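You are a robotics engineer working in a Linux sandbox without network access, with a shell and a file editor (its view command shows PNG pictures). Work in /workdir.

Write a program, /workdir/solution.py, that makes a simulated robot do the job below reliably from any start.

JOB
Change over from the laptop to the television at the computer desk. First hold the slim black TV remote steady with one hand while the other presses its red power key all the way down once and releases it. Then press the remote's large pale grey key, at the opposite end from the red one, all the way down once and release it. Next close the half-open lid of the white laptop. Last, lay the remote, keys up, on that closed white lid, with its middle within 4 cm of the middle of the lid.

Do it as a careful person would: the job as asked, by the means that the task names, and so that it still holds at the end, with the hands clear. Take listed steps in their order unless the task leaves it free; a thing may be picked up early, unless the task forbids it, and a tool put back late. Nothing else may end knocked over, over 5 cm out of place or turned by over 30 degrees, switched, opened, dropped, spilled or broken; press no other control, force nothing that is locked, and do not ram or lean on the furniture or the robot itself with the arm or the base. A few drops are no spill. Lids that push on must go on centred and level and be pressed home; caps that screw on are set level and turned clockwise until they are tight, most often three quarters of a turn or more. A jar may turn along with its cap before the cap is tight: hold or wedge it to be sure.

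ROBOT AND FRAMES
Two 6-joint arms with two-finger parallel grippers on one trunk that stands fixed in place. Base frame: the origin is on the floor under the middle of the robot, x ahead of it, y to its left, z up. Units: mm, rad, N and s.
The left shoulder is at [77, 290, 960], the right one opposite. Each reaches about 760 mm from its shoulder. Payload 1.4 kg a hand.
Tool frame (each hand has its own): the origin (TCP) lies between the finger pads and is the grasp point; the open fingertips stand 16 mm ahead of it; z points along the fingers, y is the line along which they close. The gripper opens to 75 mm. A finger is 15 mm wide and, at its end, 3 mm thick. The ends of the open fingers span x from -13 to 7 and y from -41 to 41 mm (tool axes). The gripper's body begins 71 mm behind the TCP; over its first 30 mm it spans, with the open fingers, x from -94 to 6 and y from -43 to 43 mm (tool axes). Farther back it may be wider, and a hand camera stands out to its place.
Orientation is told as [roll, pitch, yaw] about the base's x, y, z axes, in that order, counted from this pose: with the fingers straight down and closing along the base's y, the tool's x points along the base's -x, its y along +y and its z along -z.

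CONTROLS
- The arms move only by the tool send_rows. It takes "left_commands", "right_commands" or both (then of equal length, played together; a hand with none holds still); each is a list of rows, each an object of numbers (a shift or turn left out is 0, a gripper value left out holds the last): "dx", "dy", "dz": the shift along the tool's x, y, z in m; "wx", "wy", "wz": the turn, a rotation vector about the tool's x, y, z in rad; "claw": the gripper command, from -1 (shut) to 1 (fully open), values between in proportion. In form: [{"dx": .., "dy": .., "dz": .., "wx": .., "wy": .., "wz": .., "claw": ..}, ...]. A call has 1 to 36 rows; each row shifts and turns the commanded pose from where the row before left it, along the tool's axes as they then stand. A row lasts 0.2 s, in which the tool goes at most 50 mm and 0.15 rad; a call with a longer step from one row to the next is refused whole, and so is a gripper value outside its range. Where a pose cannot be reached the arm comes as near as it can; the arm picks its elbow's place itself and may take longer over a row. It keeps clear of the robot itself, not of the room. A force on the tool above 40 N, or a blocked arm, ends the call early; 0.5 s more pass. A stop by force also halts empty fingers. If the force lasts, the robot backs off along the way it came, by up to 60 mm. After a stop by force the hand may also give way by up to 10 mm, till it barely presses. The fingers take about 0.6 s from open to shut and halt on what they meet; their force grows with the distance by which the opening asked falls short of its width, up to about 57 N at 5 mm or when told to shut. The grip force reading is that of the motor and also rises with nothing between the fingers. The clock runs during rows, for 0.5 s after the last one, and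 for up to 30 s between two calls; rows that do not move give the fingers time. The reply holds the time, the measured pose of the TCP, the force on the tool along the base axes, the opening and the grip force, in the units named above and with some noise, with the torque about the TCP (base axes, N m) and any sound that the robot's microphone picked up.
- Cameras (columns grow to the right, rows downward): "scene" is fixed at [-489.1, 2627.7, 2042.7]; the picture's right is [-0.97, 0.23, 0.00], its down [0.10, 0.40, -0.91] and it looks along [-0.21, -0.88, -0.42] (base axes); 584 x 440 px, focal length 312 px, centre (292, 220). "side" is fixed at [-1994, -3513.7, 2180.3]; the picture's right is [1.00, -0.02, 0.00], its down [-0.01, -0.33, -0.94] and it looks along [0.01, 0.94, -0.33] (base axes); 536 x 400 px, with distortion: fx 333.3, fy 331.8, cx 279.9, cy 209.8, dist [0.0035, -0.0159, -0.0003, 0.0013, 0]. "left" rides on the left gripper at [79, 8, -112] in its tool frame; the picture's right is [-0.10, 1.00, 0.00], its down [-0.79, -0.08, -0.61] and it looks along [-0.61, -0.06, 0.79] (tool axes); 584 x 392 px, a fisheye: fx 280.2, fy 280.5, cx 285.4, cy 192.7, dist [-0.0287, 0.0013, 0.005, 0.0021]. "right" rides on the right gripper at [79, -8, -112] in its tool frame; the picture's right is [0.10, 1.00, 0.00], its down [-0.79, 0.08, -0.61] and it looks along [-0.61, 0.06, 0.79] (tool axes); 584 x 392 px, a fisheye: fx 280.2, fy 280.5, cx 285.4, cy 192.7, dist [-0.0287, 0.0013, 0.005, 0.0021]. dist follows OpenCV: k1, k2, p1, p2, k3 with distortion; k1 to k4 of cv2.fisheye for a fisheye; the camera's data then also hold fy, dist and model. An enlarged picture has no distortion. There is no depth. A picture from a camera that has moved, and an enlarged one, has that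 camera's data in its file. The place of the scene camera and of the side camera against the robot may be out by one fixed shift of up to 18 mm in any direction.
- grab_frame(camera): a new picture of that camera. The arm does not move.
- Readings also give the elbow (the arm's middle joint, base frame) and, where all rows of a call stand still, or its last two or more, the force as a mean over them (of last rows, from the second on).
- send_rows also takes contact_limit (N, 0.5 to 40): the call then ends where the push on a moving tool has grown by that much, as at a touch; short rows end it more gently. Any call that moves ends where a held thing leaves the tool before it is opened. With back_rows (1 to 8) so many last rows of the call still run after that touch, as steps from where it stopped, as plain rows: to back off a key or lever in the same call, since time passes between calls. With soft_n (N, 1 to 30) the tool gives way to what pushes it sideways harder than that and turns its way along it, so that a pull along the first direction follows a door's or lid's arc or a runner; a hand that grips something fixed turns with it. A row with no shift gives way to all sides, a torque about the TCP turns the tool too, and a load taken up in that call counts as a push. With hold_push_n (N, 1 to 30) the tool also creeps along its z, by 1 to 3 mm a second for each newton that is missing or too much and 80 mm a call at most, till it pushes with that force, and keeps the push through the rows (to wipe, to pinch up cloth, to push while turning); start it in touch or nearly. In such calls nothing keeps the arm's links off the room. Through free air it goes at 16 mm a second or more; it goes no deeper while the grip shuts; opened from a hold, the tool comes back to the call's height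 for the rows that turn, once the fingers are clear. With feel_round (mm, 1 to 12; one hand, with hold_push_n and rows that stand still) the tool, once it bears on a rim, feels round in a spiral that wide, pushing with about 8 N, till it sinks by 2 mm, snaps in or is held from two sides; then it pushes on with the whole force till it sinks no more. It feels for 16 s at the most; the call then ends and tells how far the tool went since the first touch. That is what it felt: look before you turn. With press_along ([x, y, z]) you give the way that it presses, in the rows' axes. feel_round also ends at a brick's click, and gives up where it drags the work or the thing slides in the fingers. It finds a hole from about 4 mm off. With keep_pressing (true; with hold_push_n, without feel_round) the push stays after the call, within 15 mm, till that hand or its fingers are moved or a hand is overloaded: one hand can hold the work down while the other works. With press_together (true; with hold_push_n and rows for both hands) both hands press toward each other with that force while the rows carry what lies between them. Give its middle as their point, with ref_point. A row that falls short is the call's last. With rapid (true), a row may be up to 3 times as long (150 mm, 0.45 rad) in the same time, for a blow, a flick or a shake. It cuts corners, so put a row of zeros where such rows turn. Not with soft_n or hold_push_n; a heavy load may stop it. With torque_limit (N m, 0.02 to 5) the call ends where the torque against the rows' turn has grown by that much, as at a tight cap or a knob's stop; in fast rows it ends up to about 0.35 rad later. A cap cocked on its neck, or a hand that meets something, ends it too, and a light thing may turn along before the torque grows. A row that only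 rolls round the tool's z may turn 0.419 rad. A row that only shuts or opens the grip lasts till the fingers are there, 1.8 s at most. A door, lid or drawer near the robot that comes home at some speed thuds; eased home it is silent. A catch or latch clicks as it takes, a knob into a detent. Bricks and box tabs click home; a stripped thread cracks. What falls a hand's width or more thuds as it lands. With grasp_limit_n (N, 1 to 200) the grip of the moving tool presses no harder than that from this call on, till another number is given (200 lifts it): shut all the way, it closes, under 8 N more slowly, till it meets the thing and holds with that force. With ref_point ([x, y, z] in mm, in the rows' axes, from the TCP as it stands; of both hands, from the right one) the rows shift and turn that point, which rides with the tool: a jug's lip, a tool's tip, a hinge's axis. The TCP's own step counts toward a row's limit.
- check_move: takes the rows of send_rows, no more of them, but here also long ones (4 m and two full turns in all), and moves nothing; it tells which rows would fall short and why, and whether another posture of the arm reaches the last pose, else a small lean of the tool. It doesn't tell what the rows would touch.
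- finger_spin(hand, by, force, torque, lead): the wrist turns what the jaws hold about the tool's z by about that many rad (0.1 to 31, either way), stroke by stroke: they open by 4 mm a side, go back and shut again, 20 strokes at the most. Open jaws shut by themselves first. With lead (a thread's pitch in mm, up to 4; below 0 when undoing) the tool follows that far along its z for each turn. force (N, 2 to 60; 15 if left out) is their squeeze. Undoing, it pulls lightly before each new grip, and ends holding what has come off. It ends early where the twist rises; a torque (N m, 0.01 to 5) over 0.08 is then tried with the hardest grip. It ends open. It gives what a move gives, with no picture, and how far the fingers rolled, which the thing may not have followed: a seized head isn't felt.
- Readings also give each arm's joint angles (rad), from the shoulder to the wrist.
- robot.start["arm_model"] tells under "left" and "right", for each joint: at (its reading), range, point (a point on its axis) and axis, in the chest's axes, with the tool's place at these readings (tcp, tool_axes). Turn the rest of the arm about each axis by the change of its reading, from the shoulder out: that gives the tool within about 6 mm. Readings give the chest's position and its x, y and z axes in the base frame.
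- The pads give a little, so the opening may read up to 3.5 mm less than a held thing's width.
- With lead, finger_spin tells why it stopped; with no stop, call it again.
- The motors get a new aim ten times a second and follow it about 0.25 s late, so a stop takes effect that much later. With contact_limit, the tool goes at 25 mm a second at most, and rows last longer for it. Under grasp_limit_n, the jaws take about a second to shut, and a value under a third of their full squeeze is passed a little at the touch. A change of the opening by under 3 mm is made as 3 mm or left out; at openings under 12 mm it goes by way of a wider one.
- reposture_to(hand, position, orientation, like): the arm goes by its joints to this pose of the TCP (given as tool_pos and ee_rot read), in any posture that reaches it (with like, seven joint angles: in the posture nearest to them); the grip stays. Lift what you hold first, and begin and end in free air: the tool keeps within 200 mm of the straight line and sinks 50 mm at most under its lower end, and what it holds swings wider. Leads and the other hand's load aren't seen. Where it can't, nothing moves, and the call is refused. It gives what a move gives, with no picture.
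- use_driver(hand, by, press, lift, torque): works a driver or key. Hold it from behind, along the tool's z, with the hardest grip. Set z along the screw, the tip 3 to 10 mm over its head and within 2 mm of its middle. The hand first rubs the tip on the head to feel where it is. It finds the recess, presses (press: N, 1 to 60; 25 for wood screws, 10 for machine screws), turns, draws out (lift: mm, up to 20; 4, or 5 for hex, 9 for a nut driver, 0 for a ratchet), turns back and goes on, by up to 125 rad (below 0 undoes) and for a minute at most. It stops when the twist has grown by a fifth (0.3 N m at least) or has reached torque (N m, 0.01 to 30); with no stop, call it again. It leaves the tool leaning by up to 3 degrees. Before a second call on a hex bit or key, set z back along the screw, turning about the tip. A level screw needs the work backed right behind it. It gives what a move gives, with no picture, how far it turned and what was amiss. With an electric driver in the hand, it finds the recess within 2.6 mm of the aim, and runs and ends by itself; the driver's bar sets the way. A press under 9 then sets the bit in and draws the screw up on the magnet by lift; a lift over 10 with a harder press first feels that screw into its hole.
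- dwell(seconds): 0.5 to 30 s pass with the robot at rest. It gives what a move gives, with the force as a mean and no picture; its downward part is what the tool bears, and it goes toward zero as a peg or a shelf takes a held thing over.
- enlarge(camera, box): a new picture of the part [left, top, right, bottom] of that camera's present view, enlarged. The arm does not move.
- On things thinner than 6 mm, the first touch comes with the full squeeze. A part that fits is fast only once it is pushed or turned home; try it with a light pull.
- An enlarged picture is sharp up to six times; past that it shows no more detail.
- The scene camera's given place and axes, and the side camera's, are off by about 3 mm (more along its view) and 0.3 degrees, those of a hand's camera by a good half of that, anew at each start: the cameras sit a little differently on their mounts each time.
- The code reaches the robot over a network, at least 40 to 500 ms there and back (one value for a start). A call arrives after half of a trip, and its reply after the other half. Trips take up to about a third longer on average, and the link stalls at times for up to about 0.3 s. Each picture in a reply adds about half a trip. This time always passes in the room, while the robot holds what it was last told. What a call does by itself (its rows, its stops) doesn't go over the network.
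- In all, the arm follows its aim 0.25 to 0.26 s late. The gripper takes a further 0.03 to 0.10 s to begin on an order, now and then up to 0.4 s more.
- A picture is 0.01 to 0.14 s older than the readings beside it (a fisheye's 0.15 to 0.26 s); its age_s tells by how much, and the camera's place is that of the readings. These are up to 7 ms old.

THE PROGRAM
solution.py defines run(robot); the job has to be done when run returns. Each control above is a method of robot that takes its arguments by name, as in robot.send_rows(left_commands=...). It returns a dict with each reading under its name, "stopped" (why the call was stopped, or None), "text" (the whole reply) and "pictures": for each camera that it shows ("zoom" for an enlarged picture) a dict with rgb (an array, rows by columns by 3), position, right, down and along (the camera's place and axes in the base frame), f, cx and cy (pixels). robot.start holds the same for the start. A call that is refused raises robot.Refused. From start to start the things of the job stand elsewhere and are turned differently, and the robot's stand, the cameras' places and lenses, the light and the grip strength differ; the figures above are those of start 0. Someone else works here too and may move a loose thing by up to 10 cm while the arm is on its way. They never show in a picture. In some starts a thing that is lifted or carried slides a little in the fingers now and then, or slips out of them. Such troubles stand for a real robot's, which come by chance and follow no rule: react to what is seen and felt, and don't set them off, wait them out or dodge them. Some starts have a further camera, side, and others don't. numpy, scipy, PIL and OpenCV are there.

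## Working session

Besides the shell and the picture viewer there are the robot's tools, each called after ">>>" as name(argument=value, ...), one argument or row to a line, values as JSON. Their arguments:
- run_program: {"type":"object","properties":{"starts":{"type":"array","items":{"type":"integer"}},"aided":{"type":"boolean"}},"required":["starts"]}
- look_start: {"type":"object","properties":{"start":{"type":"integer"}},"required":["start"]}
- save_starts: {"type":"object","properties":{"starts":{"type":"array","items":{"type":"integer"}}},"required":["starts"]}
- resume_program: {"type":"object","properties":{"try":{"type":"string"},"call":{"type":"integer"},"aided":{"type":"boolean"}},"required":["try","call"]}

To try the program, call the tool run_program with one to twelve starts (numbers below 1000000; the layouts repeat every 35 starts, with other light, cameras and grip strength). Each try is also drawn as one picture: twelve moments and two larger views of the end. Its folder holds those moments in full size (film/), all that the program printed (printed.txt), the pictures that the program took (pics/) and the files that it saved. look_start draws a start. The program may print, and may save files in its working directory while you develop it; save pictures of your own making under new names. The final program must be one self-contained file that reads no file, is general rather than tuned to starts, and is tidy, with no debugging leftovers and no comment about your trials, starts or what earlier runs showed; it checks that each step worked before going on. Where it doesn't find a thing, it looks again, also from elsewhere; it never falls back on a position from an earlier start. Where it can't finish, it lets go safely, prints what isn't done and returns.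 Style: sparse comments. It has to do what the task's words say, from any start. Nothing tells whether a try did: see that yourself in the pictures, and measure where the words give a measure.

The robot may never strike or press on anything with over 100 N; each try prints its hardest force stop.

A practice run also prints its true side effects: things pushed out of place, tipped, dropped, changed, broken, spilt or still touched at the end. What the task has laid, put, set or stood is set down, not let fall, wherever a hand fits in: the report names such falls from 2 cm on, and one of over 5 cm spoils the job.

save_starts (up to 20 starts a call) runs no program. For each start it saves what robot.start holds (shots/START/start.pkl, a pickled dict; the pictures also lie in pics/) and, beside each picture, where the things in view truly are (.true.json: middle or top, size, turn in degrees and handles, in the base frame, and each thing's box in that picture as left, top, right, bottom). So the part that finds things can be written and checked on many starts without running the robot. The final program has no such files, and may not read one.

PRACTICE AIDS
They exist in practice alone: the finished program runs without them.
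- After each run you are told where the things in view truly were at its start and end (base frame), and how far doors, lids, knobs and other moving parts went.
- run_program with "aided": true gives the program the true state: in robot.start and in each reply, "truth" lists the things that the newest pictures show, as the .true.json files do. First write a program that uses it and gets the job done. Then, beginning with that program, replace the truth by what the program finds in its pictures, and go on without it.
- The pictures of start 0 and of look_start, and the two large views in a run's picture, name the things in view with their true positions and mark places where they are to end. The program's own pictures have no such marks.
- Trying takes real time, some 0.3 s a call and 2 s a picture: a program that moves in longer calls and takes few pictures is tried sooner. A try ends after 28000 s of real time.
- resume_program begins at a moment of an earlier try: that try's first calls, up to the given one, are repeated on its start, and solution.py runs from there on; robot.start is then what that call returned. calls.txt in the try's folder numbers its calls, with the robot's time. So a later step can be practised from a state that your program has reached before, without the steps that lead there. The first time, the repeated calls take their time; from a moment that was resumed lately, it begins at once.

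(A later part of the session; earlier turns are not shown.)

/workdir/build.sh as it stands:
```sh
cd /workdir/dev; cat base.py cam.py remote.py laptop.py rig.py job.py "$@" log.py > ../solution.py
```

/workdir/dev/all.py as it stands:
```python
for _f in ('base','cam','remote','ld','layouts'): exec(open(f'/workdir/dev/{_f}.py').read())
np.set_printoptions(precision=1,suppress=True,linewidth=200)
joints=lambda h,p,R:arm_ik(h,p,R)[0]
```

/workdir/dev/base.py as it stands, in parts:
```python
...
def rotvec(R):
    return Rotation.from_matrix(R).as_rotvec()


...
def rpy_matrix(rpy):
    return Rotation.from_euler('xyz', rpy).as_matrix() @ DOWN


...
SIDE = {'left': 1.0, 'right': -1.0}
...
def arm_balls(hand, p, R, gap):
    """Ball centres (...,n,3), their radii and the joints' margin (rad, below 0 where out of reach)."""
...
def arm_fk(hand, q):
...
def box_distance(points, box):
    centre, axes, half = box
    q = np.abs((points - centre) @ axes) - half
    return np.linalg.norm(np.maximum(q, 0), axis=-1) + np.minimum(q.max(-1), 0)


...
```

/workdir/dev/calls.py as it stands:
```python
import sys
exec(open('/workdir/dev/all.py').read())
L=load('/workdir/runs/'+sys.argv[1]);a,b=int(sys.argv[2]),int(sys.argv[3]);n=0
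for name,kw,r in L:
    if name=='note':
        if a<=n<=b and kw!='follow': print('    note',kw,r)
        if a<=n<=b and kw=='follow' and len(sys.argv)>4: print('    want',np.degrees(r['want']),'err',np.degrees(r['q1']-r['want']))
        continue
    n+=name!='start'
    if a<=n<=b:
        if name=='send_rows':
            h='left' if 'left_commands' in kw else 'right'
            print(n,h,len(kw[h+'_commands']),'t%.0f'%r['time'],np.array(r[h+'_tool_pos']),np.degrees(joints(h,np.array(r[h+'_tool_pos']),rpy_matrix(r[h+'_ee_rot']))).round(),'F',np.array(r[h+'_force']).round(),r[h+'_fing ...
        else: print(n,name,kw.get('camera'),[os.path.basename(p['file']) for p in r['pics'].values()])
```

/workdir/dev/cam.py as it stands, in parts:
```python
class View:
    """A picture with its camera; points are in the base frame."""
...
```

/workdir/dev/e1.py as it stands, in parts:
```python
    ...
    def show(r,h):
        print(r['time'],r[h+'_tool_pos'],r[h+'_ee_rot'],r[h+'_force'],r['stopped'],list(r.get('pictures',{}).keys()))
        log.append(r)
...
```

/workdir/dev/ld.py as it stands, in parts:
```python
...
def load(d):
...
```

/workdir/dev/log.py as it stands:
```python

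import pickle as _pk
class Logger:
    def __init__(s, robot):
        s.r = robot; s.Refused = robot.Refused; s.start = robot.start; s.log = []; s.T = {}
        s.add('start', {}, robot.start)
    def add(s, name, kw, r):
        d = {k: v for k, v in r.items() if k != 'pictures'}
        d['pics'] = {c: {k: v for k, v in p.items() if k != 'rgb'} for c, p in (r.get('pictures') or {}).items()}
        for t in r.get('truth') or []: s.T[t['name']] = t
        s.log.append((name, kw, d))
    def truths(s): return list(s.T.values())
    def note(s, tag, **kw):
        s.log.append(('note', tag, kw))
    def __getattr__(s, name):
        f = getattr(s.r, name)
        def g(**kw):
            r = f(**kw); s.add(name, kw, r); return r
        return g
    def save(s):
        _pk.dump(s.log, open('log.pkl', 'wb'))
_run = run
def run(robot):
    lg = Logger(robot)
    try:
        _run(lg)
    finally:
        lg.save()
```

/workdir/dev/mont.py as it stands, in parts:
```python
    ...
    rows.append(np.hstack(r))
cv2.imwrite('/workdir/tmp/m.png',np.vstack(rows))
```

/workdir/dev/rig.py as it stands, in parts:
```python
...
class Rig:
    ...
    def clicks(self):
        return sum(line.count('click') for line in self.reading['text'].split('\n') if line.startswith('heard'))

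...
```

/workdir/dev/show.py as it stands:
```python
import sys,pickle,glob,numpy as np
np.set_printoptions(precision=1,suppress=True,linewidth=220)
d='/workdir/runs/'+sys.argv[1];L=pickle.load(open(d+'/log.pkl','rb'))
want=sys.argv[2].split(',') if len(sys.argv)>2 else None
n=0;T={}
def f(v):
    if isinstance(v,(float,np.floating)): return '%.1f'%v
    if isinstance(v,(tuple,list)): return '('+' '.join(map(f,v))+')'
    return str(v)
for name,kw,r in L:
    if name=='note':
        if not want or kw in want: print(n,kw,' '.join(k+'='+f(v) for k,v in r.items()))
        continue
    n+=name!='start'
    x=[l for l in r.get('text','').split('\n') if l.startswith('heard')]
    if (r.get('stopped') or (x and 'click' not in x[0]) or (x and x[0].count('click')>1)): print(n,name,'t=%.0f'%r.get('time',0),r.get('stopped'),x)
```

>>> run_program(
  starts=[19,1],
  aided=true,
)

```text
start 19: the program ran to its end; ended at 402 s after 757 calls; force stops 0; side effects: none; picture: runs/015_start19/film.png
truly, at the start (base frame, mm): tv remote middle [399.0, -95.0, 751.0], turned 88.0 degrees; badge press middle [-4130.0, -160.0, 895.0], turned 90.0 degrees; tv remote power key middle [343.0, -93.0, 760.0], slid to -0.0 (shut 0.0, open 2.0); tv remote source key middle [454.0, -97.0, 760.0], slid to -0.0 (shut 0.0, open 2.0); white laptop lid middle [538.0, 179.0, 823.0], turned to 44.7 degrees (shut 0.0, open 110.0); white laptop middle [508.0, 183.0, 745.0], turned -88.0 degrees; computer mouse middle [530.0, -250.0, 760.0], turned 0.0 degrees; earbud case middle [410.0, 440.0, 760.0], turned -70.0 degrees; cracker middle [464.0, 450.0, 765.0], turned -74.0 degrees; cracker middle [464.0, 450.0, 757.0], turned -76.0 degrees; grey mouse pad middle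 [521.0, -188.0, 741.0], turned -3.0 degrees; cracker middle [464.0, 450.0, 748.0], turned -78.0 degrees; cracker tray middle [463.0, 455.0, 752.0], turned -78.0 degrees
truly, at the end (base frame, mm): tv remote middle [411.0, -84.0, 751.0], turned 88.0 degrees; badge press middle [-4130.0, -160.0, 895.0], turned 90.0 degrees; tv remote power key middle [355.0, -82.0, 760.0], slid to -0.0 (shut 0.0, open 2.0); tv remote source key middle [466.0, -86.0, 760.0], slid to -0.0 (shut 0.0, open 2.0); white laptop lid middle [538.0, 179.0, 823.0], turned to 44.7 degrees (shut 0.0, open 110.0); white laptop middle [508.0, 183.0, 745.0], turned -88.0 degrees; computer mouse middle [540.0, -241.0, 760.0], turned -1.0 degrees; grey mouse pad middle [532.0, -179.0, 741.0], turned -3.0 degrees; clear sports bottle middle [650.0, -134.0, 856.0], turned -1.0 degrees; black bottle cap middle [650.0, -134.0, 981.0], turned -1.0 degrees; earbud case middle [410.0, 440.0, 760.0], turned -70.0 degrees; cracker middle [464.0, 450.0, 765.0], turned -74.0 degrees; cracker middle [464.0, 450.0, 757.0], turned -76.0 degrees; cracker middle [464.0, 450.0, 748.0], turned -78.0 degrees; cracker tray middle [463.0, 455.0, 752.0], turned -78.0 degrees; small grey cup middle [795.0, -200.0, 765.0], turned 0.0 degrees
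truly, parts that move: tv remote power key slides from 0 (shut) to 2 (open) mm: -0 at the start, -0 to -0 on the way, -0 at the end; tv remote source key slides from 0 (shut) to 2 (open) mm: -0 at the start, -0 to -0 on the way, -0 at the end; white laptop lid turns from 0 (shut) to 110 (open) degrees: 44.7 at the start, 44.7 to 44.7 on the way, 44.7 at the end

start 1: the program crashed; ended at 144 s after 704 calls; force stops 0; side effects: none; picture: runs/015_start1/film.png
truly, at the start (base frame, mm): tv remote middle [341.0, -153.0, 751.0], turned 80.0 degrees; tv remote power key middle [286.0, -143.0, 760.0], slid to -0.0 (shut 0.0, open 2.0); tv remote source key middle [395.0, -163.0, 760.0], slid to -0.0 (shut 0.0, open 2.0); white laptop lid middle [518.0, 124.0, 823.0], turned to 44.7 degrees (shut 0.0, open 110.0); white laptop middle [497.0, 101.0, 745.0], turned -33.0 degrees; black bottle cap middle [422.0, -269.0, 981.0], turned -45.0 degrees; clear sports bottle middle [422.0, -269.0, 856.0], turned -45.0 degrees; grey mouse pad middle [306.0, -218.0, 741.0], turned -47.0 degrees; computer mouse middle [269.0, -269.0, 760.0], turned -45.0 degrees; monitor power key middle [537.0, -301.0, 806.0], slid to -0.0 (shut 0.0, open 2.0); black charger middle [497.0, -298.0, 756.0], turned -35.0 degrees; small grey cup middle [492.0, -421.0, 765.0], turned -45.0 degrees; tied charging lead middle [591.0, -308.0, 751.0], turned 41.0 degrees; monitor middle [740.0, -120.0, 943.0], turned -133.0 degrees
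truly, at the end (base frame, mm): tv remote middle [341.0, -153.0, 751.0], turned 80.0 degrees; tv remote power key middle [286.0, -143.0, 760.0], slid to -0.0 (shut 0.0, open 2.0); tv remote source key middle [395.0, -163.0, 760.0], slid to -0.0 (shut 0.0, open 2.0); white laptop lid middle [518.0, 124.0, 823.0], turned to 44.7 degrees (shut 0.0, open 110.0); white laptop middle [497.0, 101.0, 745.0], turned -33.0 degrees; black bottle cap middle [422.0, -269.0, 981.0], turned -45.0 degrees; clear sports bottle middle [422.0, -269.0, 856.0], turned -45.0 degrees; computer mouse middle [269.0, -269.0, 760.0], turned -45.0 degrees; grey mouse pad middle [306.0, -218.0, 741.0], turned -47.0 degrees; monitor power key middle [537.0, -301.0, 806.0], slid to -0.0 (shut 0.0, open 2.0); black charger middle [497.0, -298.0, 756.0], turned -35.0 degrees; small grey cup middle [492.0, -421.0, 765.0], turned -45.0 degrees; crumpled tissue middle [290.0, -597.0, 746.0], its own corners [[189.0, -529.0, 744.0], [252.0, -709.0, 740.0], [393.0, -662.0, 742.0], [328.0, -484.0, 750.0]], 97% lying open
truly, parts that move: tv remote power key slides from 0 (shut) to 2 (open) mm: -0 at the start, -0 to -0 on the way, -0 at the end; tv remote source key slides from 0 (shut) to 2 (open) mm: -0 at the start, -0 to -0 on the way, -0 at the end; white laptop lid turns from 0 (shut) to 110 (open) degrees: 44.7 at the start, 44.7 to 44.7 on the way, 44.7 at the end; monitor power key slides from 0 (shut) to 2 (open) mm: -0 at the start, -0 to -0 on the way, -0 at the end
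Traceback (most recent call last):
  File "solution.py", line 601, in run
    _run(lg)
    ~~~~^^^^
  File "solution.py", line 568, in run
    R=tool_axes(0.9,0.55,0.5);rig.travel(h,c+60*UP-R@TIP,R);rig.move(h,c-R@TIP,R)
                              ~~~~~~~~~~^^^^^^^^^^^^^^^^^^^
  File "solution.py", line 486, in travel
    raise Unfinished('there is no free way for the %s arm' % hand)
<run_path>.Unfinished: there is no free way for the right arm
```

```bash
cd /workdir; cat > t.py <<'E'
exec(open('dev/all.py').read())
import re
np.set_printoptions(precision=2)
def jac(h,q):
    p,R=arm_fk(h,q);P,A=arm_fk(h,q+1e-5*np.eye(6));return np.c_[(P-p)/1e-5/1000,rotvec(A@R.T)/1e-5]
D=pickle.load(open('runs/015_start19/stiff.pkl','rb'))
S=np.array([d[1] for d in D]);T=np.array([-jac('right',d[0])@np.r_[d[2],d[3]] for d in D])
for j in range(6):
    k,b=np.polyfit(S[:,j],T[:,j],1);print(j,'K %.1f b %.2f'%(k,b),'res %.2f'%(T[:,j]-k*S[:,j]-b).std(),'range',np.degrees([S[:,j].min(),S[:,j].max()]),np.array([T[:,j].min(),T[:,j].max()]))
import collections
for d in ('015_start19','015_start1'):
    C=pickle.load(open(f'runs/{d}/chk.pkl','rb'))
    print(collections.Counter(re.sub(r'[\d.]+','',t.split('(')[1].split(';')[0]) if '(' in t else t for h,Q,t in C))
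E
python3 t.py
```

```text
0 K 68.8 b 0.08 res 0.23 range [0.28 1.89] [0.27 2.49]
1 K 55.9 b 1.19 res 0.35 range [1.78 4.27] [3.05 5.77]
2 K 69.8 b -0.02 res 0.45 range [-0.18  0.92] [-0.84  1.78]
3 K 5.7 b -0.38 res 0.27 range [-9.05 -1.41] [-1.39 -0.01]
4 K 7.1 b -0.06 res 0.15 range [-5.79 -0.16] [-0.94 -0.09]
5 K 6.3 b -0.07 res 0.06 range [-2.32 -0.55] [-0.4  -0.05]
Counter({'every row is in reach': 556, "row : the arm would meet the robot's body": 144})
Counter({'every row is in reach': 544, "row : the arm would meet the robot's body": 156})
```

```bash
cd /workdir; cat > dev/body.py <<'E'
exec(open('/workdir/dev/all.py').read())
import re
free=[];hit=[]
for d in ('015_start19','015_start1'):
    for h,Q,t in pickle.load(open(f'/workdir/runs/{d}/chk.pkl','rb')):
        m=re.search(r'\(row (\d+)',t);k=int(m.group(1)) if m else 37
        C,r,_=arm_balls(h,*arm_fk(h,Q),0.);C=C*(1,SIDE[h],1)
        free.append(C[max(0,k-30):k:1] if m else C[10::2])
        if m: hit.append((C[k],C[k-1],Q[k]*(SIDE[h],1,1,1,SIDE[h],SIDE[h]),d[-2:]))
F=np.concatenate(free);Hh=np.array([x[0] for x in hit]);HQ=np.array([x[2] for x in hit])
E
cat > t.py <<'E'
exec(open('dev/body.py').read())
im=np.full((720,1750,3),255,np.uint8)
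P=F.reshape(-1,3);R=np.tile(r,len(F))
for n,z in enumerate((790,850,910,960,1010,1070,1150)):
    m=np.abs(P[:,2]-z)<R
    for p,q in zip(P[m],np.sqrt(R[m]**2-(P[m,2]-z)**2)):
        if p[0]<230 and p[0]>-20: cv2.circle(im,(int(n*250+20+p[0]),int(450-p[1]*.8)),int(q*.9),(200,200,200),-1)
    cv2.line(im,(n*250+20,0),(n*250+20,720),(0,0,0));cv2.line(im,(n*250+120,0),(n*250+120,720),(255,0,0));cv2.putText(im,str(z),(n*250+25,20),0,.6,(0,0,255),2)
for y in (-300,0,300): cv2.line(im,(0,int(450-y*.8)),(1750,int(450-y*.8)),(0,150,0))
cv2.imwrite('tmp/m.png',im)
E
python3 t.py
```

```text
(no output)
```

View /workdir/tmp/m.png

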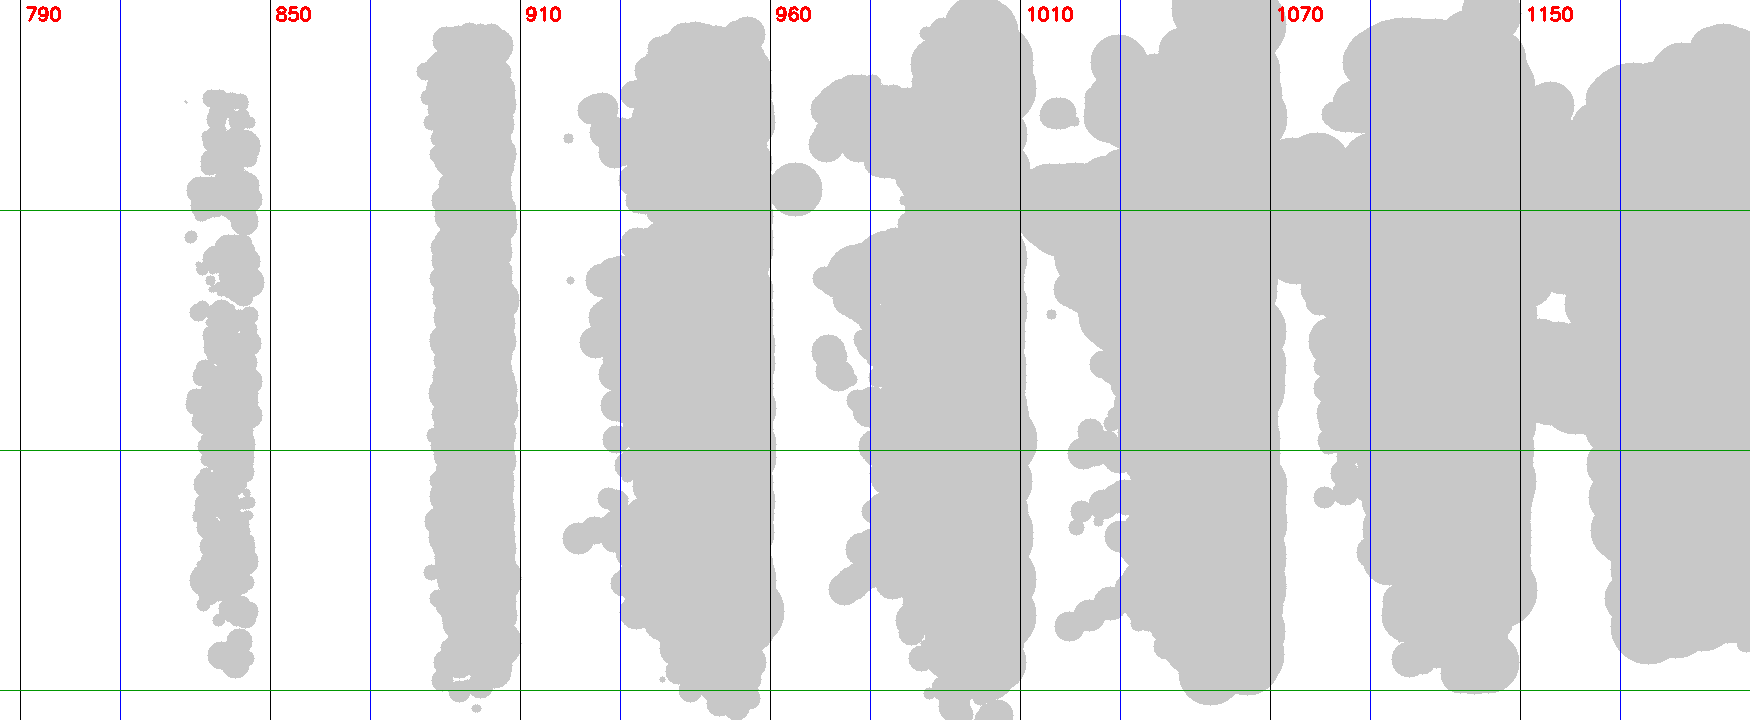

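```bash
cd /workdir; cat > t.py <<'E'
exec(open('dev/body.py').read())
I=np.eye(3)
def room(C,v):
    a=box_distance(C,(np.array([0,0,0.]),I,np.array([v[0],1000,v[1]])))-r
    return a
best=[]
for x in range(150,190,4):
    for z in range(850,910,4):
        f=room(F,(x,z)).min(-1);h=room(Hh,(x,z)).min(-1)
        best.append(((f<-3).sum()/3+(h>3).sum(),x,z,(f<-3).sum(),(h>3).sum()))
best.sort();print(best[:4],len(F),len(Hh))
v=best[0][1:3];f=room(F,v);h=room(Hh,v)
print('free violators by ball',[(i,round(f[:,i].min())) for i in range(len(r)) if f[:,i].min()<-4])
import collections
print('hit by ball',collections.Counter(h.argmin(-1)[h.min(-1)<6].tolist()))
m=h.min(-1)>6
np.set_printoptions(precision=0)
for C,q,hh,x in list(zip(Hh[m],HQ[m],h[m],[x for x,k in zip(hit,m) if k]))[:45]:
    print(x[3],np.degrees(q),'ball',hh.argmin(),round(hh.min()),'tip',C[0],'cam',C[28],'motor',C[32],'heel',C[10])
E
python3 t.py
```

```text
[(np.float64(67.33333333333333), 162, 858, np.int64(49), np.int64(51)), (np.float64(71.66666666666667), 162, 854, np.int64(29), np.int64(62)), (np.float64(72.66666666666667), 162, 862, np.int64(77), np.int64(47)), (np.float64(77.33333333333333), 166, 854, np.int64(73), np.int64(53))] 24315 300
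free violators by ball [(0, -10), (1, -10), (2, -7), (3, -7), (4, -10), (5, -8), (6, -7), (7, -9), (8, -11), (9, -9), (10, -12), (11, -11), (14, -8), (16, -10), (18, -6), (19, -11), (20, -7), (21, -11), (22, -13), (23, -11), (28, -6)]
hit by ball Counter({28: 78, 5: 23, 18: 21, 19: 17, 1: 17, 3: 16, 4: 15, 0: 11, 2: 9, 22: 8, 11: 6, 9: 5, 6: 5, 7: 5, 23: 5, 8: 4, 10: 3, 13: 3, 21: 2, 20: 1, 16: 1, 12: 1})
19 [-32.  -3. 156.  20.   1. -27.] ball 19 9 tip [184. 203. 778.] cam [ 94. 224. 900.] motor [262. 173. 963.] heel [264. 187. 847.]
19 [ 10. -21. 142.  49.  -1.  10.] ball 1 56 tip [222. 332. 877.] cam [122. 340. 993.] motor [ 297.  344. 1067.] heel [299. 323. 951.]
19 [ 29. -23. 139.  57.  -1.  12.] ball 1 39 tip [188. 377. 897.] cam [  95.  358. 1017.] motor [ 262.  414. 1083.] heel [267. 391. 967.]
19 [ -0.  -5. 142.  44.  -2.   1.] ball 0 48 tip [217. 293. 837.] cam [141. 308. 969.] motor [ 327.  300. 1010.] heel [306. 284. 896.]
19 [-48. -16. 141.  48.  13. -19.] ball 1 25 tip [193. 193. 870.] cam [ 97. 228. 985.] motor [ 230.  114. 1055.] heel [259. 155. 946.]
19 [ 29. -15. 144.  41.  -1.   8.] ball 3 42 tip [214. 389. 852.] cam [118. 362. 969.] motor [ 281.  423. 1042.] heel [289. 407. 926.]
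19 [-14. -11. 144.  42.   0.  -4.] ball 2 54 tip [224. 257. 843.] cam [136. 281. 967.] motor [ 311.  238. 1028.] heel [303. 233. 911.]
19 [ -6. -28. 146.  45.   6. -24.] ball 0 68 tip [234. 283. 879.] cam [122. 255. 979.] motor [ 280.  277. 1078.] heel [292. 316. 963.]
19 [-36. -38. 163.  35.  28. -52.] ball 5 21 tip [210. 255. 834.] cam [ 78. 212. 900.] motor [ 202.  197. 1025.] heel [252. 259. 933.]
19 [ 29. -23. 148.  37.  -4.  12.] ball 3 54 tip [226. 389. 860.] cam [112. 365. 959.] motor [ 264.  413. 1060.] heel [291. 397. 945.]
19 [ 40. -18. 148.  45.  -0. -22.] ball 3 11 tip [185. 383. 849.] cam [132. 309. 972.] motor [ 238.  452. 1033.] heel [230. 453. 917.]
19 [-30. -12. 140.  54. -37.   5.] ball 1 35 tip [132. 139. 901.] cam [114. 255. 999.] motor [ 280.  172. 1039.] heel [220. 113. 956.]
19 [ 10. -15. 142.  49.   1. -14.] ball 1 50 tip [219. 319. 865.] cam [135. 291. 989.] motor [ 308.  343. 1047.] heel [299. 344. 931.]
19 [-15. -51. 152.  60. -11.  32.] ball 1 24 tip [165. 260. 889.] cam [ 89. 356. 982.] motor [ 205.  261. 1087.] heel [212. 222. 977.]
19 [  80.  -27.  149.   71.   -8. -103.] ball 1 14 tip [143. 382. 879.] cam [ 208.  414. 1015.] motor [  90.  480. 1031.] heel [ 50. 379. 932.]
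19 [ 18. -24. 147.  37.   7. -21.] ball 2 73 tip [245. 370. 869.] cam [147. 297. 961.] motor [ 282.  373. 1069.] heel [283. 416. 957.]
19 [-31. -37. 147.  34.  13. -17.] ball 28 97 tip [266. 210. 919.] cam [126. 241. 974.] motor [ 236.  196. 1121.] heel [ 299.  214. 1021.]
19 [ 16. -20. 145.  39.   5. -13.] ball 2 71 tip [242. 357. 865.] cam [141. 305. 969.] motor [ 294.  366. 1063.] heel [296. 398. 948.]
19 [-42. -18. 145.  38.   4. -16.] ball 3 35 tip [204. 168. 860.] cam [107. 224. 964.] motor [ 244.  132. 1058.] heel [271. 149. 942.]
19 [-21. -39. 141.  60.  26. -29.] ball 0 82 tip [214. 303. 931.] cam [  89.  260. 1009.] motor [ 236.  233. 1121.] heel [ 269.  286. 1021.]
19 [-33.  -1. 147.  36.  -1. -19.] ball 1 7 tip [176. 203. 807.] cam [107. 229. 941.] motor [278. 158. 978.] heel [267. 192. 863.]
19 [  5.  -8. 147.  42.  -3. -22.] ball 2 38 tip [208. 289. 829.] cam [135. 266. 962.] motor [ 310.  324. 1003.] heel [282. 341. 886.]
t1 [ 42. -38. 139.  57.  -5.  12.] ball 1 74 tip [188. 404. 935.] cam [  75.  353. 1024.] motor [ 205.  430. 1137.] heel [ 243.  423. 1025.]
t1 [ 42. -11. 146.  36.   0.  -3.] ball 2 22 tip [196. 423. 836.] cam [122. 357. 952.] motor [ 253.  475. 1025.] heel [243. 485. 909.]
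t1 [ -7. -25. 143.  44.  -2.   7.] ball 0 86 tip [249. 274. 889.] cam [138. 311. 988.] motor [ 294.  270. 1089.] heel [309. 248. 974.]
t1 [  6. -11. 151.  32.  -0.  12.] ball 4 47 tip [220. 323. 815.] cam [127. 340. 936.] motor [ 303.  324. 1002.] heel [298. 303. 885.]
t1 [ 30.   2. 151.  28.  -4.   3.] ball 18 12 tip [191. 360. 783.] cam [114. 343. 914.] motor [281. 425. 955.] heel [273. 396. 842.]
t1 [ -1. -17. 135.  68.   0.   1.] ball 1 45 tip [178. 300. 907.] cam [ 113.  309. 1045.] motor [ 301.  297. 1071.] heel [272. 308. 958.]
t1 [ 18.  -9. 144.  49.  -2. -20.] ball 3 28 tip [199. 323. 845.] cam [138. 288. 981.] motor [ 301.  377. 1013.] heel [278. 371. 899.]
t1 [ -7. -41. 145.  75.  27. -79.] ball 1 44 tip [160. 329. 909.] cam [120. 206. 991.] motor [ 221.  281. 1087.] heel [ 171.  380. 1003.]
t1 [-35. -60. 154.  59. -21.  48.] ball 0 37 tip [147. 200. 902.] cam [136. 338. 968.] motor [ 166.  227. 1099.] heel [127. 158. 998.]
t1 [ -0. -17. 161.  25.  -3.  15.] ball 18 25 tip [207. 302. 798.] cam [108. 338. 909.] motor [272. 298. 992.] heel [280. 291. 876.]
t1 [  9. -30. 139.  52.   3. -13.] ball 1 87 tip [237. 327. 915.] cam [ 124.  294. 1014.] motor [ 279.  336. 1115.] heel [ 299.  344. 1001.]
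t1 [-21.   1. 143.  41.  -4. -15.] ball 1 23 tip [192. 224. 818.] cam [129. 244. 956.] motor [312. 203. 982.] heel [286. 227. 868.]
t1 [-14. -45. 142.  47.  17. -21.] ball 43 111 tip [259. 287. 956.] cam [ 116.  262. 1006.] motor [ 231.  256. 1156.] heel [ 285.  303. 1058.]
t1 [  8. -26. 144.  39.  -1.   3.] ball 1 95 tip [261. 326. 886.] cam [138. 325. 977.] motor [ 292.  333. 1088.] heel [320. 321. 974.]
t1 [ 60. -39. 144.  76. -29.  79.] ball 1 47 tip [147. 355. 913.] cam [ 29. 417. 989.] motor [ 143.  443. 1086.] heel [ 193.  339. 1008.]
t1 [-33. -39. 137.  69.  18. -23.] ball 0 79 tip [183. 263. 941.] cam [  65.  267. 1039.] motor [ 215.  201. 1133.] heel [ 244.  231. 1024.]
t1 [ 35. -25. 162.  25. -14.  37.] ball 4 18 tip [203. 378. 811.] cam [ 80. 396. 901.] motor [ 224.  415. 1008.] heel [260. 364. 900.]
t1 [ 46. -16. 145.  43.   2. -21.] ball 3 10 tip [184. 416. 852.] cam [137. 330. 970.] motor [ 230.  478. 1040.] heel [222. 485. 924.]
t1 [-40. -34. 141.  78.   4.  35.] ball 0 56 tip [134. 286. 921.] cam [ 125.  349. 1060.] motor [ 197.  184. 1084.] heel [148. 192. 970.]
t1 [ 24. -42. 138.  60.  -5.  11.] ball 0 92 tip [206. 358. 946.] cam [  80.  339. 1032.] motor [ 225.  373. 1150.] heel [ 257.  379. 1038.]
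t1 [ 32. -24. 140.  56.  -2.  11.] ball 0 41 tip [190. 386. 897.] cam [  95.  356. 1013.] motor [ 256.  422. 1087.] heel [258. 423. 971.]
t1 [ 26. -33. 144.  51. -12.  19.] ball 0 60 tip [216. 351. 898.] cam [ 95. 358. 992.] motor [ 248.  390. 1096.] heel [276. 373. 984.]
```

```bash
cd /workdir
cat > t.py <<'E'
exec(open('dev/all.py').read())
X=[];ims=[]
for i in range(35):
    s=pickle.load(open(f'shots/{i}/start.pkl','rb'));p,R=np.array(s['left_tool_pos']),rpy_matrix(s['left_ee_rot']);v=View(s['pictures']['left'])
    X.append(np.r_[R.T@(v.place-p),R.T@v.axes[:,2]*100])
print(np.mean(X,0),np.std(X,0))
for d in ('012_start19','013_start0','013_start1','013_start5','013_start13','013_start14','013_start30'):
    L=load('runs/'+d);g=[r['pics'] for n,kw,r in L if n=='grab_frame'][:4]
    col=[]
    for k in (2,3):
        im=pic(list(g[k].values())[0])['rgb'][135:392,165:415,::-1];im=(255*(im/255.)**.6).astype(np.uint8).copy()
        cv2.drawMarker(im,(120,20),(0,255,0),0,8);col.append(im)
    ims.append(np.vstack(col))
cv2.imwrite('tmp/m.png',np.hstack(ims))
E
python3 t.py
```

```text
[  79.     7.7 -112.5  -60.9   -5.9   79.1] [0.5 0.5 0.2 0.1 0.1 0.1]
```

View /workdir/tmp/m.png

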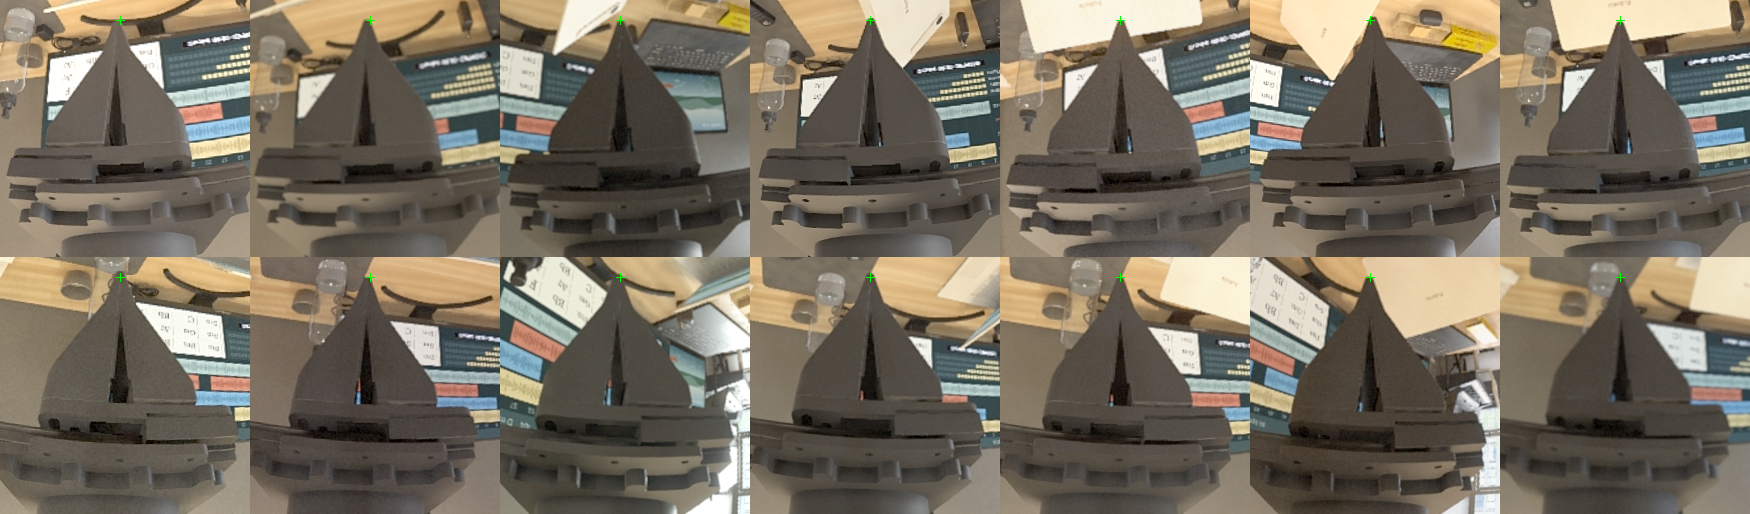

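```bash
cd /workdir && ls && ls dev && wc -l dev/*.py && cat build.sh
```

```text
build.sh
dev
k.py
mont.py
pics
runs
shots
solution.py
start0
study.py
t.py
t2.py
tab.py
tmp
aided.py
all.py
base.py
body.py
calls.py
cam.py
e1.py
e2.py
e3.py
e4.py
e5.py
e6.py
job.py
laptop.py
layouts.py
ld.py
log.py
mock.py
mont.py
remote.py
rig.py
show.py
   30 dev/aided.py
    3 dev/all.py
  155 dev/base.py
   10 dev/body.py
   14 dev/calls.py
   52 dev/cam.py
   34 dev/e1.py
   18 dev/e2.py
   55 dev/e3.py
   15 dev/e4.py
   47 dev/e5.py
   31 dev/e6.py
  416 dev/job.py
   30 dev/laptop.py
   19 dev/layouts.py
   15 dev/ld.py
   28 dev/log.py
   77 dev/mock.py
   12 dev/mont.py
   94 dev/remote.py
  213 dev/rig.py
   16 dev/show.py
 1384 total
cd /workdir/dev; cat base.py cam.py remote.py laptop.py rig.py job.py "$@" log.py > ../solution.py
```

```bash
cd /workdir && cat dev/base.py dev/cam.py dev/laptop.py
```

```text
import copy
import math
import numpy as np
import cv2
from scipy.optimize import least_squares
from scipy.spatial.distance import cdist
from scipy.spatial.transform import Rotation

DOWN = np.diag([-1.0, 1.0, -1.0])


def rot(v):
    return Rotation.from_rotvec(v).as_matrix()


def rotvec(R):
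    return Rotation.from_matrix(R).as_rotvec()


def unit(v):
    v = np.asarray(v, float)
    return v / np.linalg.norm(v)


def rpy_matrix(rpy):
    return Rotation.from_euler('xyz', rpy).as_matrix() @ DOWN


def turned(angle, axis=2):
    """Rotation matrices (...,3,3) about a base axis."""
    angle = np.asarray(angle, float)
    return rot(angle.reshape(-1, 1) * np.eye(3)[axis]).reshape(angle.shape + (3, 3))


def heading(axes):
    return np.arctan2(axes[..., 1, 0], axes[..., 0, 0])


def wrap(angle):
    return (angle + np.pi) % (2 * np.pi) - np.pi


def grid(*values):
    """The columns of all combinations of the values."""
    return [column.ravel() for column in np.meshgrid(*values, indexing='ij')]


def tool_axes(az, tilt, roll=0.0):
    """Fingers leaning by tilt toward azimuth az, turned by roll about their own axis."""
    return turned(az) @ turned(-np.asarray(tilt), 1) @ DOWN @ turned(roll)


def rows_between(p0, R0, p1, R1, step, turn=0.14):
    w = rotvec(R0.T @ R1)
    n = max(1, math.ceil(np.linalg.norm(p1 - p0) / step), math.ceil(np.linalg.norm(w) / turn))
    rows = []
    for i in range(n):
        R = R0 @ rot(w * i / n)
        d = R.T @ (p1 - p0) / n / 1000
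        rows.append(dict(zip(('dx', 'dy', 'dz', 'wx', 'wy', 'wz'), map(float, (*d, *(w / n))))))
    return rows


SIDE = {'left': 1.0, 'right': -1.0}
UPPER, FORE, FORE_BEND = 264.0, math.hypot(245.0, 60.0), math.atan2(60.0, 245.0)
LINK5, HAND, CRANK = 74.0, 166.3, 44.0
LOW = np.array([-2.583, -1.536, 0.035, -1.536, -1.536, -2.059])
HIGH = np.array([2.583, 2.059, 3.054, 1.536, 1.536, 2.059])


def arm_ik(hand, p, R):
    """Joint angles, spare reach and the points shoulder, elbow, wrist, hand root for tool poses (...,3), (...,3,3)."""
    x, z = R[..., 0], R[..., 2]
    root = p - HAND * z - CRANK * x
    base = np.array([60.0, 300.0 * SIDE[hand], 960.0])
    az = np.arctan2(root[..., 1] - base[1], root[..., 0] - base[0])
    zero = np.zeros_like(az)
    out = np.stack([np.cos(az), np.sin(az), zero], -1)
    n = np.stack([-np.sin(az), np.cos(az), zero], -1)
    up = np.array([0.0, 0.0, 1.0])
    swing = np.arcsin(np.clip((z * n).sum(-1), -1, 1))
    dip = np.arctan2(-z[..., 2], (z * out).sum(-1))
    d = np.cos(dip)[..., None] * out - np.sin(dip)[..., None] * up
    wrist = root - LINK5 * d
    shoulder = base + 20.0 * out
    r, h = ((wrist - shoulder) * out).sum(-1), wrist[..., 2] - base[2]
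    far = np.hypot(r, h)
    bend = np.arccos(np.clip((far ** 2 - UPPER ** 2 - FORE ** 2) / (2 * UPPER * FORE), -1, 1))
    rise = np.arctan2(h, r) + np.arctan2(FORE * np.sin(bend), UPPER + FORE * np.cos(bend))
    elbow = shoulder + UPPER * (np.cos(rise)[..., None] * out + np.sin(rise)[..., None] * up)
    q2, q3 = np.pi / 2 - rise, bend + FORE_BEND
    x0 = np.cross(n, d)
    roll = np.arctan2((np.cross(x0, x) * z).sum(-1), (x0 * x).sum(-1))
    q = np.stack([az, q2, q3, dip - (q2 + q3 - np.pi / 2), swing, roll], -1)
    return q, UPPER + FORE - far, np.stack([shoulder, elbow, wrist, root], -2)


def hand_balls(hand, gap):
    """Balls (x, y, z, radius) in the tool frame that cover the hand; the first two are the fingertips."""
    g = gap / 2
    finger = [(0, 1, 9, 7), (-6, 4, -10, 12), (-12, 9, -36, 16), (-38, 9, -38, 16), (-64, 11, -47, 14),
              (-88, 11, -51, 13), (-12, 12, -64, 15), (-50, 12, -64, 15), (-86, 12, -66, 15)]
    balls = [(x, s * (g + y), z, r) for x, y, z, r in finger for s in (1, -1)]
    balls += [(x, y, -73, 21) for x in (-18, -50, -82) for y in (-22, 22)]
    balls += [(-88, 0, -96, 16), (-44, 0, -105, 31), (-44, 0, -135, 31), (-44, 0, -166, 32)]
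    balls += [(79, 8 * SIDE[hand], -122, 19), (50, 5 * SIDE[hand], -128, 9), (25, 0, -128, 9), (0, 0, -128, 9)]
    return np.array(balls, float)


def arm_balls(hand, p, R, gap):
    """Ball centres (...,n,3), their radii and the joints' margin (rad, below 0 where out of reach)."""
    q, spare, pts = arm_ik(hand, p, R)
    shoulder, elbow, wrist, root = (pts[..., i, :] for i in range(4))
    own = hand_balls(hand, gap)
    centres = p[..., None, :] + np.einsum('...ij,nj->...ni', R, own[:, :3])
    side = np.stack([-np.sin(q[..., 0]), np.cos(q[..., 0]), 0 * spare], -1)
    motor = root + 62.0 * np.cross((root - wrist) / LINK5, side)
    links = [motor, (wrist + root) / 2] + [wrist + t * (elbow - wrist) for t in np.linspace(0, 1, 7)]
    links += [elbow + t * (shoulder - elbow) for t in (0.25, 0.5, 0.75)]
    radii = np.r_[own[:, 3], 43.0, 33.0, [37.0] * (len(links) - 2)]
    margin = np.minimum(np.minimum(q - LOW, HIGH - q).min(-1), spare / 100.0)
    return np.concatenate([centres, np.stack(links, -2)], -2), radii, margin


def arm_fk(hand, q):
    az, q2, q3, q4, swing, roll = (q[..., i, None] for i in range(6))
    zero = np.zeros_like(az)
    out = np.concatenate([np.cos(az), np.sin(az), zero], -1)
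    n = np.concatenate([-np.sin(az), np.cos(az), zero], -1)
    up = np.array([0.0, 0.0, 1.0])
    fore, dip = q2 + q3 - FORE_BEND, q2 + q3 + q4 - np.pi / 2
    d = np.cos(dip) * out - np.sin(dip) * up
    root = (np.array([60.0, 300.0 * SIDE[hand], 960.0]) + LINK5 * d
            + (20.0 + UPPER * np.sin(q2) + FORE * np.sin(fore)) * out + (UPPER * np.cos(q2) + FORE * np.cos(fore)) * up)
    z = np.cos(swing) * d + np.sin(swing) * n
    x0 = np.cross(n, d)
    x = np.cos(roll) * x0 + np.sin(roll) * np.cross(z, x0)
    return root + HAND * z + CRANK * x, np.stack([x, np.cross(z, x), z], -1)


def box_distance(points, box):
    centre, axes, half = box
    q = np.abs((points - centre) @ axes) - half
    return np.linalg.norm(np.maximum(q, 0), axis=-1) + np.minimum(q.max(-1), 0)


DESK, MAT_TOP = 740.0, 742.0
RNG = np.random.default_rng(0)
LEVER = np.array([400.0, 400.0, 350.0, 240.0, 190.0, 170.0])
PLAY = np.radians([0.22, 0.55, 0.5, 0.45, 0.3, 0.3])
OFFSET_SPREAD = np.radians([1.2, 0.8, 1.0, 1.8, 2.5, 2.5])
TIP = np.array([0.0, 0.0, 16.0])
UP = np.array([0.0, 0.0, 1.0])
REST = {hand: (np.array([300.0, 330.0 * side, 1095.0]), tool_axes(0.1 * side, 0.48)) for hand, side in SIDE.items()}
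LOOKOUT = {hand: (np.array([300.0, 190.0 * side, 1085.0]), tool_axes(-0.15 * side, 0.42)) for hand, side in SIDE.items()}


class View:
    """A picture with its camera; points are in the base frame."""

    def __init__(self, pic):
        self.rgb = np.asarray(pic['rgb'])
        self.place = np.array(pic['position'], float)
        u, _, vt = np.linalg.svd(np.array([pic['right'], pic['down'], pic['along']], float).T)
        self.axes = u @ vt
        self.f = np.array([pic['f'], pic.get('fy', pic['f'])], float)
        self.centre = np.array([pic['cx'], pic['cy']], float) - 0.5
        self.dist = np.asarray(pic['dist'], float) if pic.get('model') == 'fisheye' else None

    def moved(self, shift, turn):
        view = copy.copy(self)
        view.place, view.axes = shift + turn @ self.place, turn @ self.axes
        return view

    def bend(self, t):
        return t * (1 + sum(k * t ** (2 * i + 2) for i, k in enumerate(self.dist)))

    def project(self, points):
        c = (points - self.place) @ self.axes
        if self.dist is None:
            return self.centre + self.f * c[..., :2] / np.maximum(c[..., 2:], 1e-3)
        r = np.hypot(c[..., 0], c[..., 1])[..., None] + 1e-9
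        return self.centre + self.f * c[..., :2] / r * self.bend(np.minimum(np.arctan2(r, c[..., 2:]), 1.5))

    def rays(self, pixels):
        xy = (np.asarray(pixels, float) - self.centre) / self.f
        r = np.linalg.norm(xy, axis=-1, keepdims=True) + 1e-9
        if self.dist is None:
            t = np.arctan(r)
        else:
            t = r.copy()
            for _ in range(5):
                t += r - self.bend(t)
        return np.concatenate([xy / r * np.sin(t), np.cos(t)], -1) @ self.axes.T

    def on_plane(self, pixels, z):
        d = self.rays(pixels)
        return self.place + d * (z - self.place[2]) / np.minimum(d[..., 2:], -1e-3)


def sample(image, uv):
    """Bilinear values of an image at pixel places (...,2); 0 outside."""
    flat = np.clip(uv, -50, 5000).astype(np.float32).reshape(-1, 2)
    n = len(flat)
    flat = np.concatenate([flat, np.zeros((-n % 1024, 2), np.float32)]).reshape(-1, 1024, 2)
    out = cv2.remap(image, flat, None, cv2.INTER_LINEAR)
    return out.reshape(-1, *image.shape[2:])[:n].reshape(uv.shape[:-1] + image.shape[2:])


BASE_TOP, LID_TOP, HINGE, LID_LENGTH = 750.0, 757.0, np.array([-99.5, 0.0, 13.0]), 202.0
LAPTOP_HALF, MAT_HALF = np.array([102.5, 156.0]), np.array([220.0, 137.5])


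class Laptop:
    """Its frame: origin on the desk under its middle, x from the hinge to the front."""

    def __init__(self, x, y, yaw, angle):
        self.centre, self.yaw, self.angle, self.axes = np.array([x, y, DESK]), yaw, angle, turned(yaw)

    def shut(self):
        return self.angle < 0.04

    def covers(self, place):
        return (np.abs((place[:2] - self.centre[:2]) @ self.axes[:2, :2]) < LAPTOP_HALF).all()

    def on_lid(self, radius, along, angle, above=0.0):
        """Places over the lid's outer face."""
        r, u, a, d = np.broadcast_arrays(radius, along, angle, above + 4.0)
        local = np.stack([r * np.cos(a) - d * np.sin(a), u, r * np.sin(a) + d * np.cos(a)], -1)
        return self.centre + (HINGE + local) @ self.axes.T

    def base_box(self):
        return self.centre + 5 * UP, self.axes, np.r_[LAPTOP_HALF, 5.0]

    def lid_box(self, angle=None):
        angle = self.angle if angle is None else angle
        return self.on_lid(LID_LENGTH / 2, 0, angle, -3), self.axes @ turned(-angle, 1), np.r_[LAPTOP_HALF, 3.0]
```

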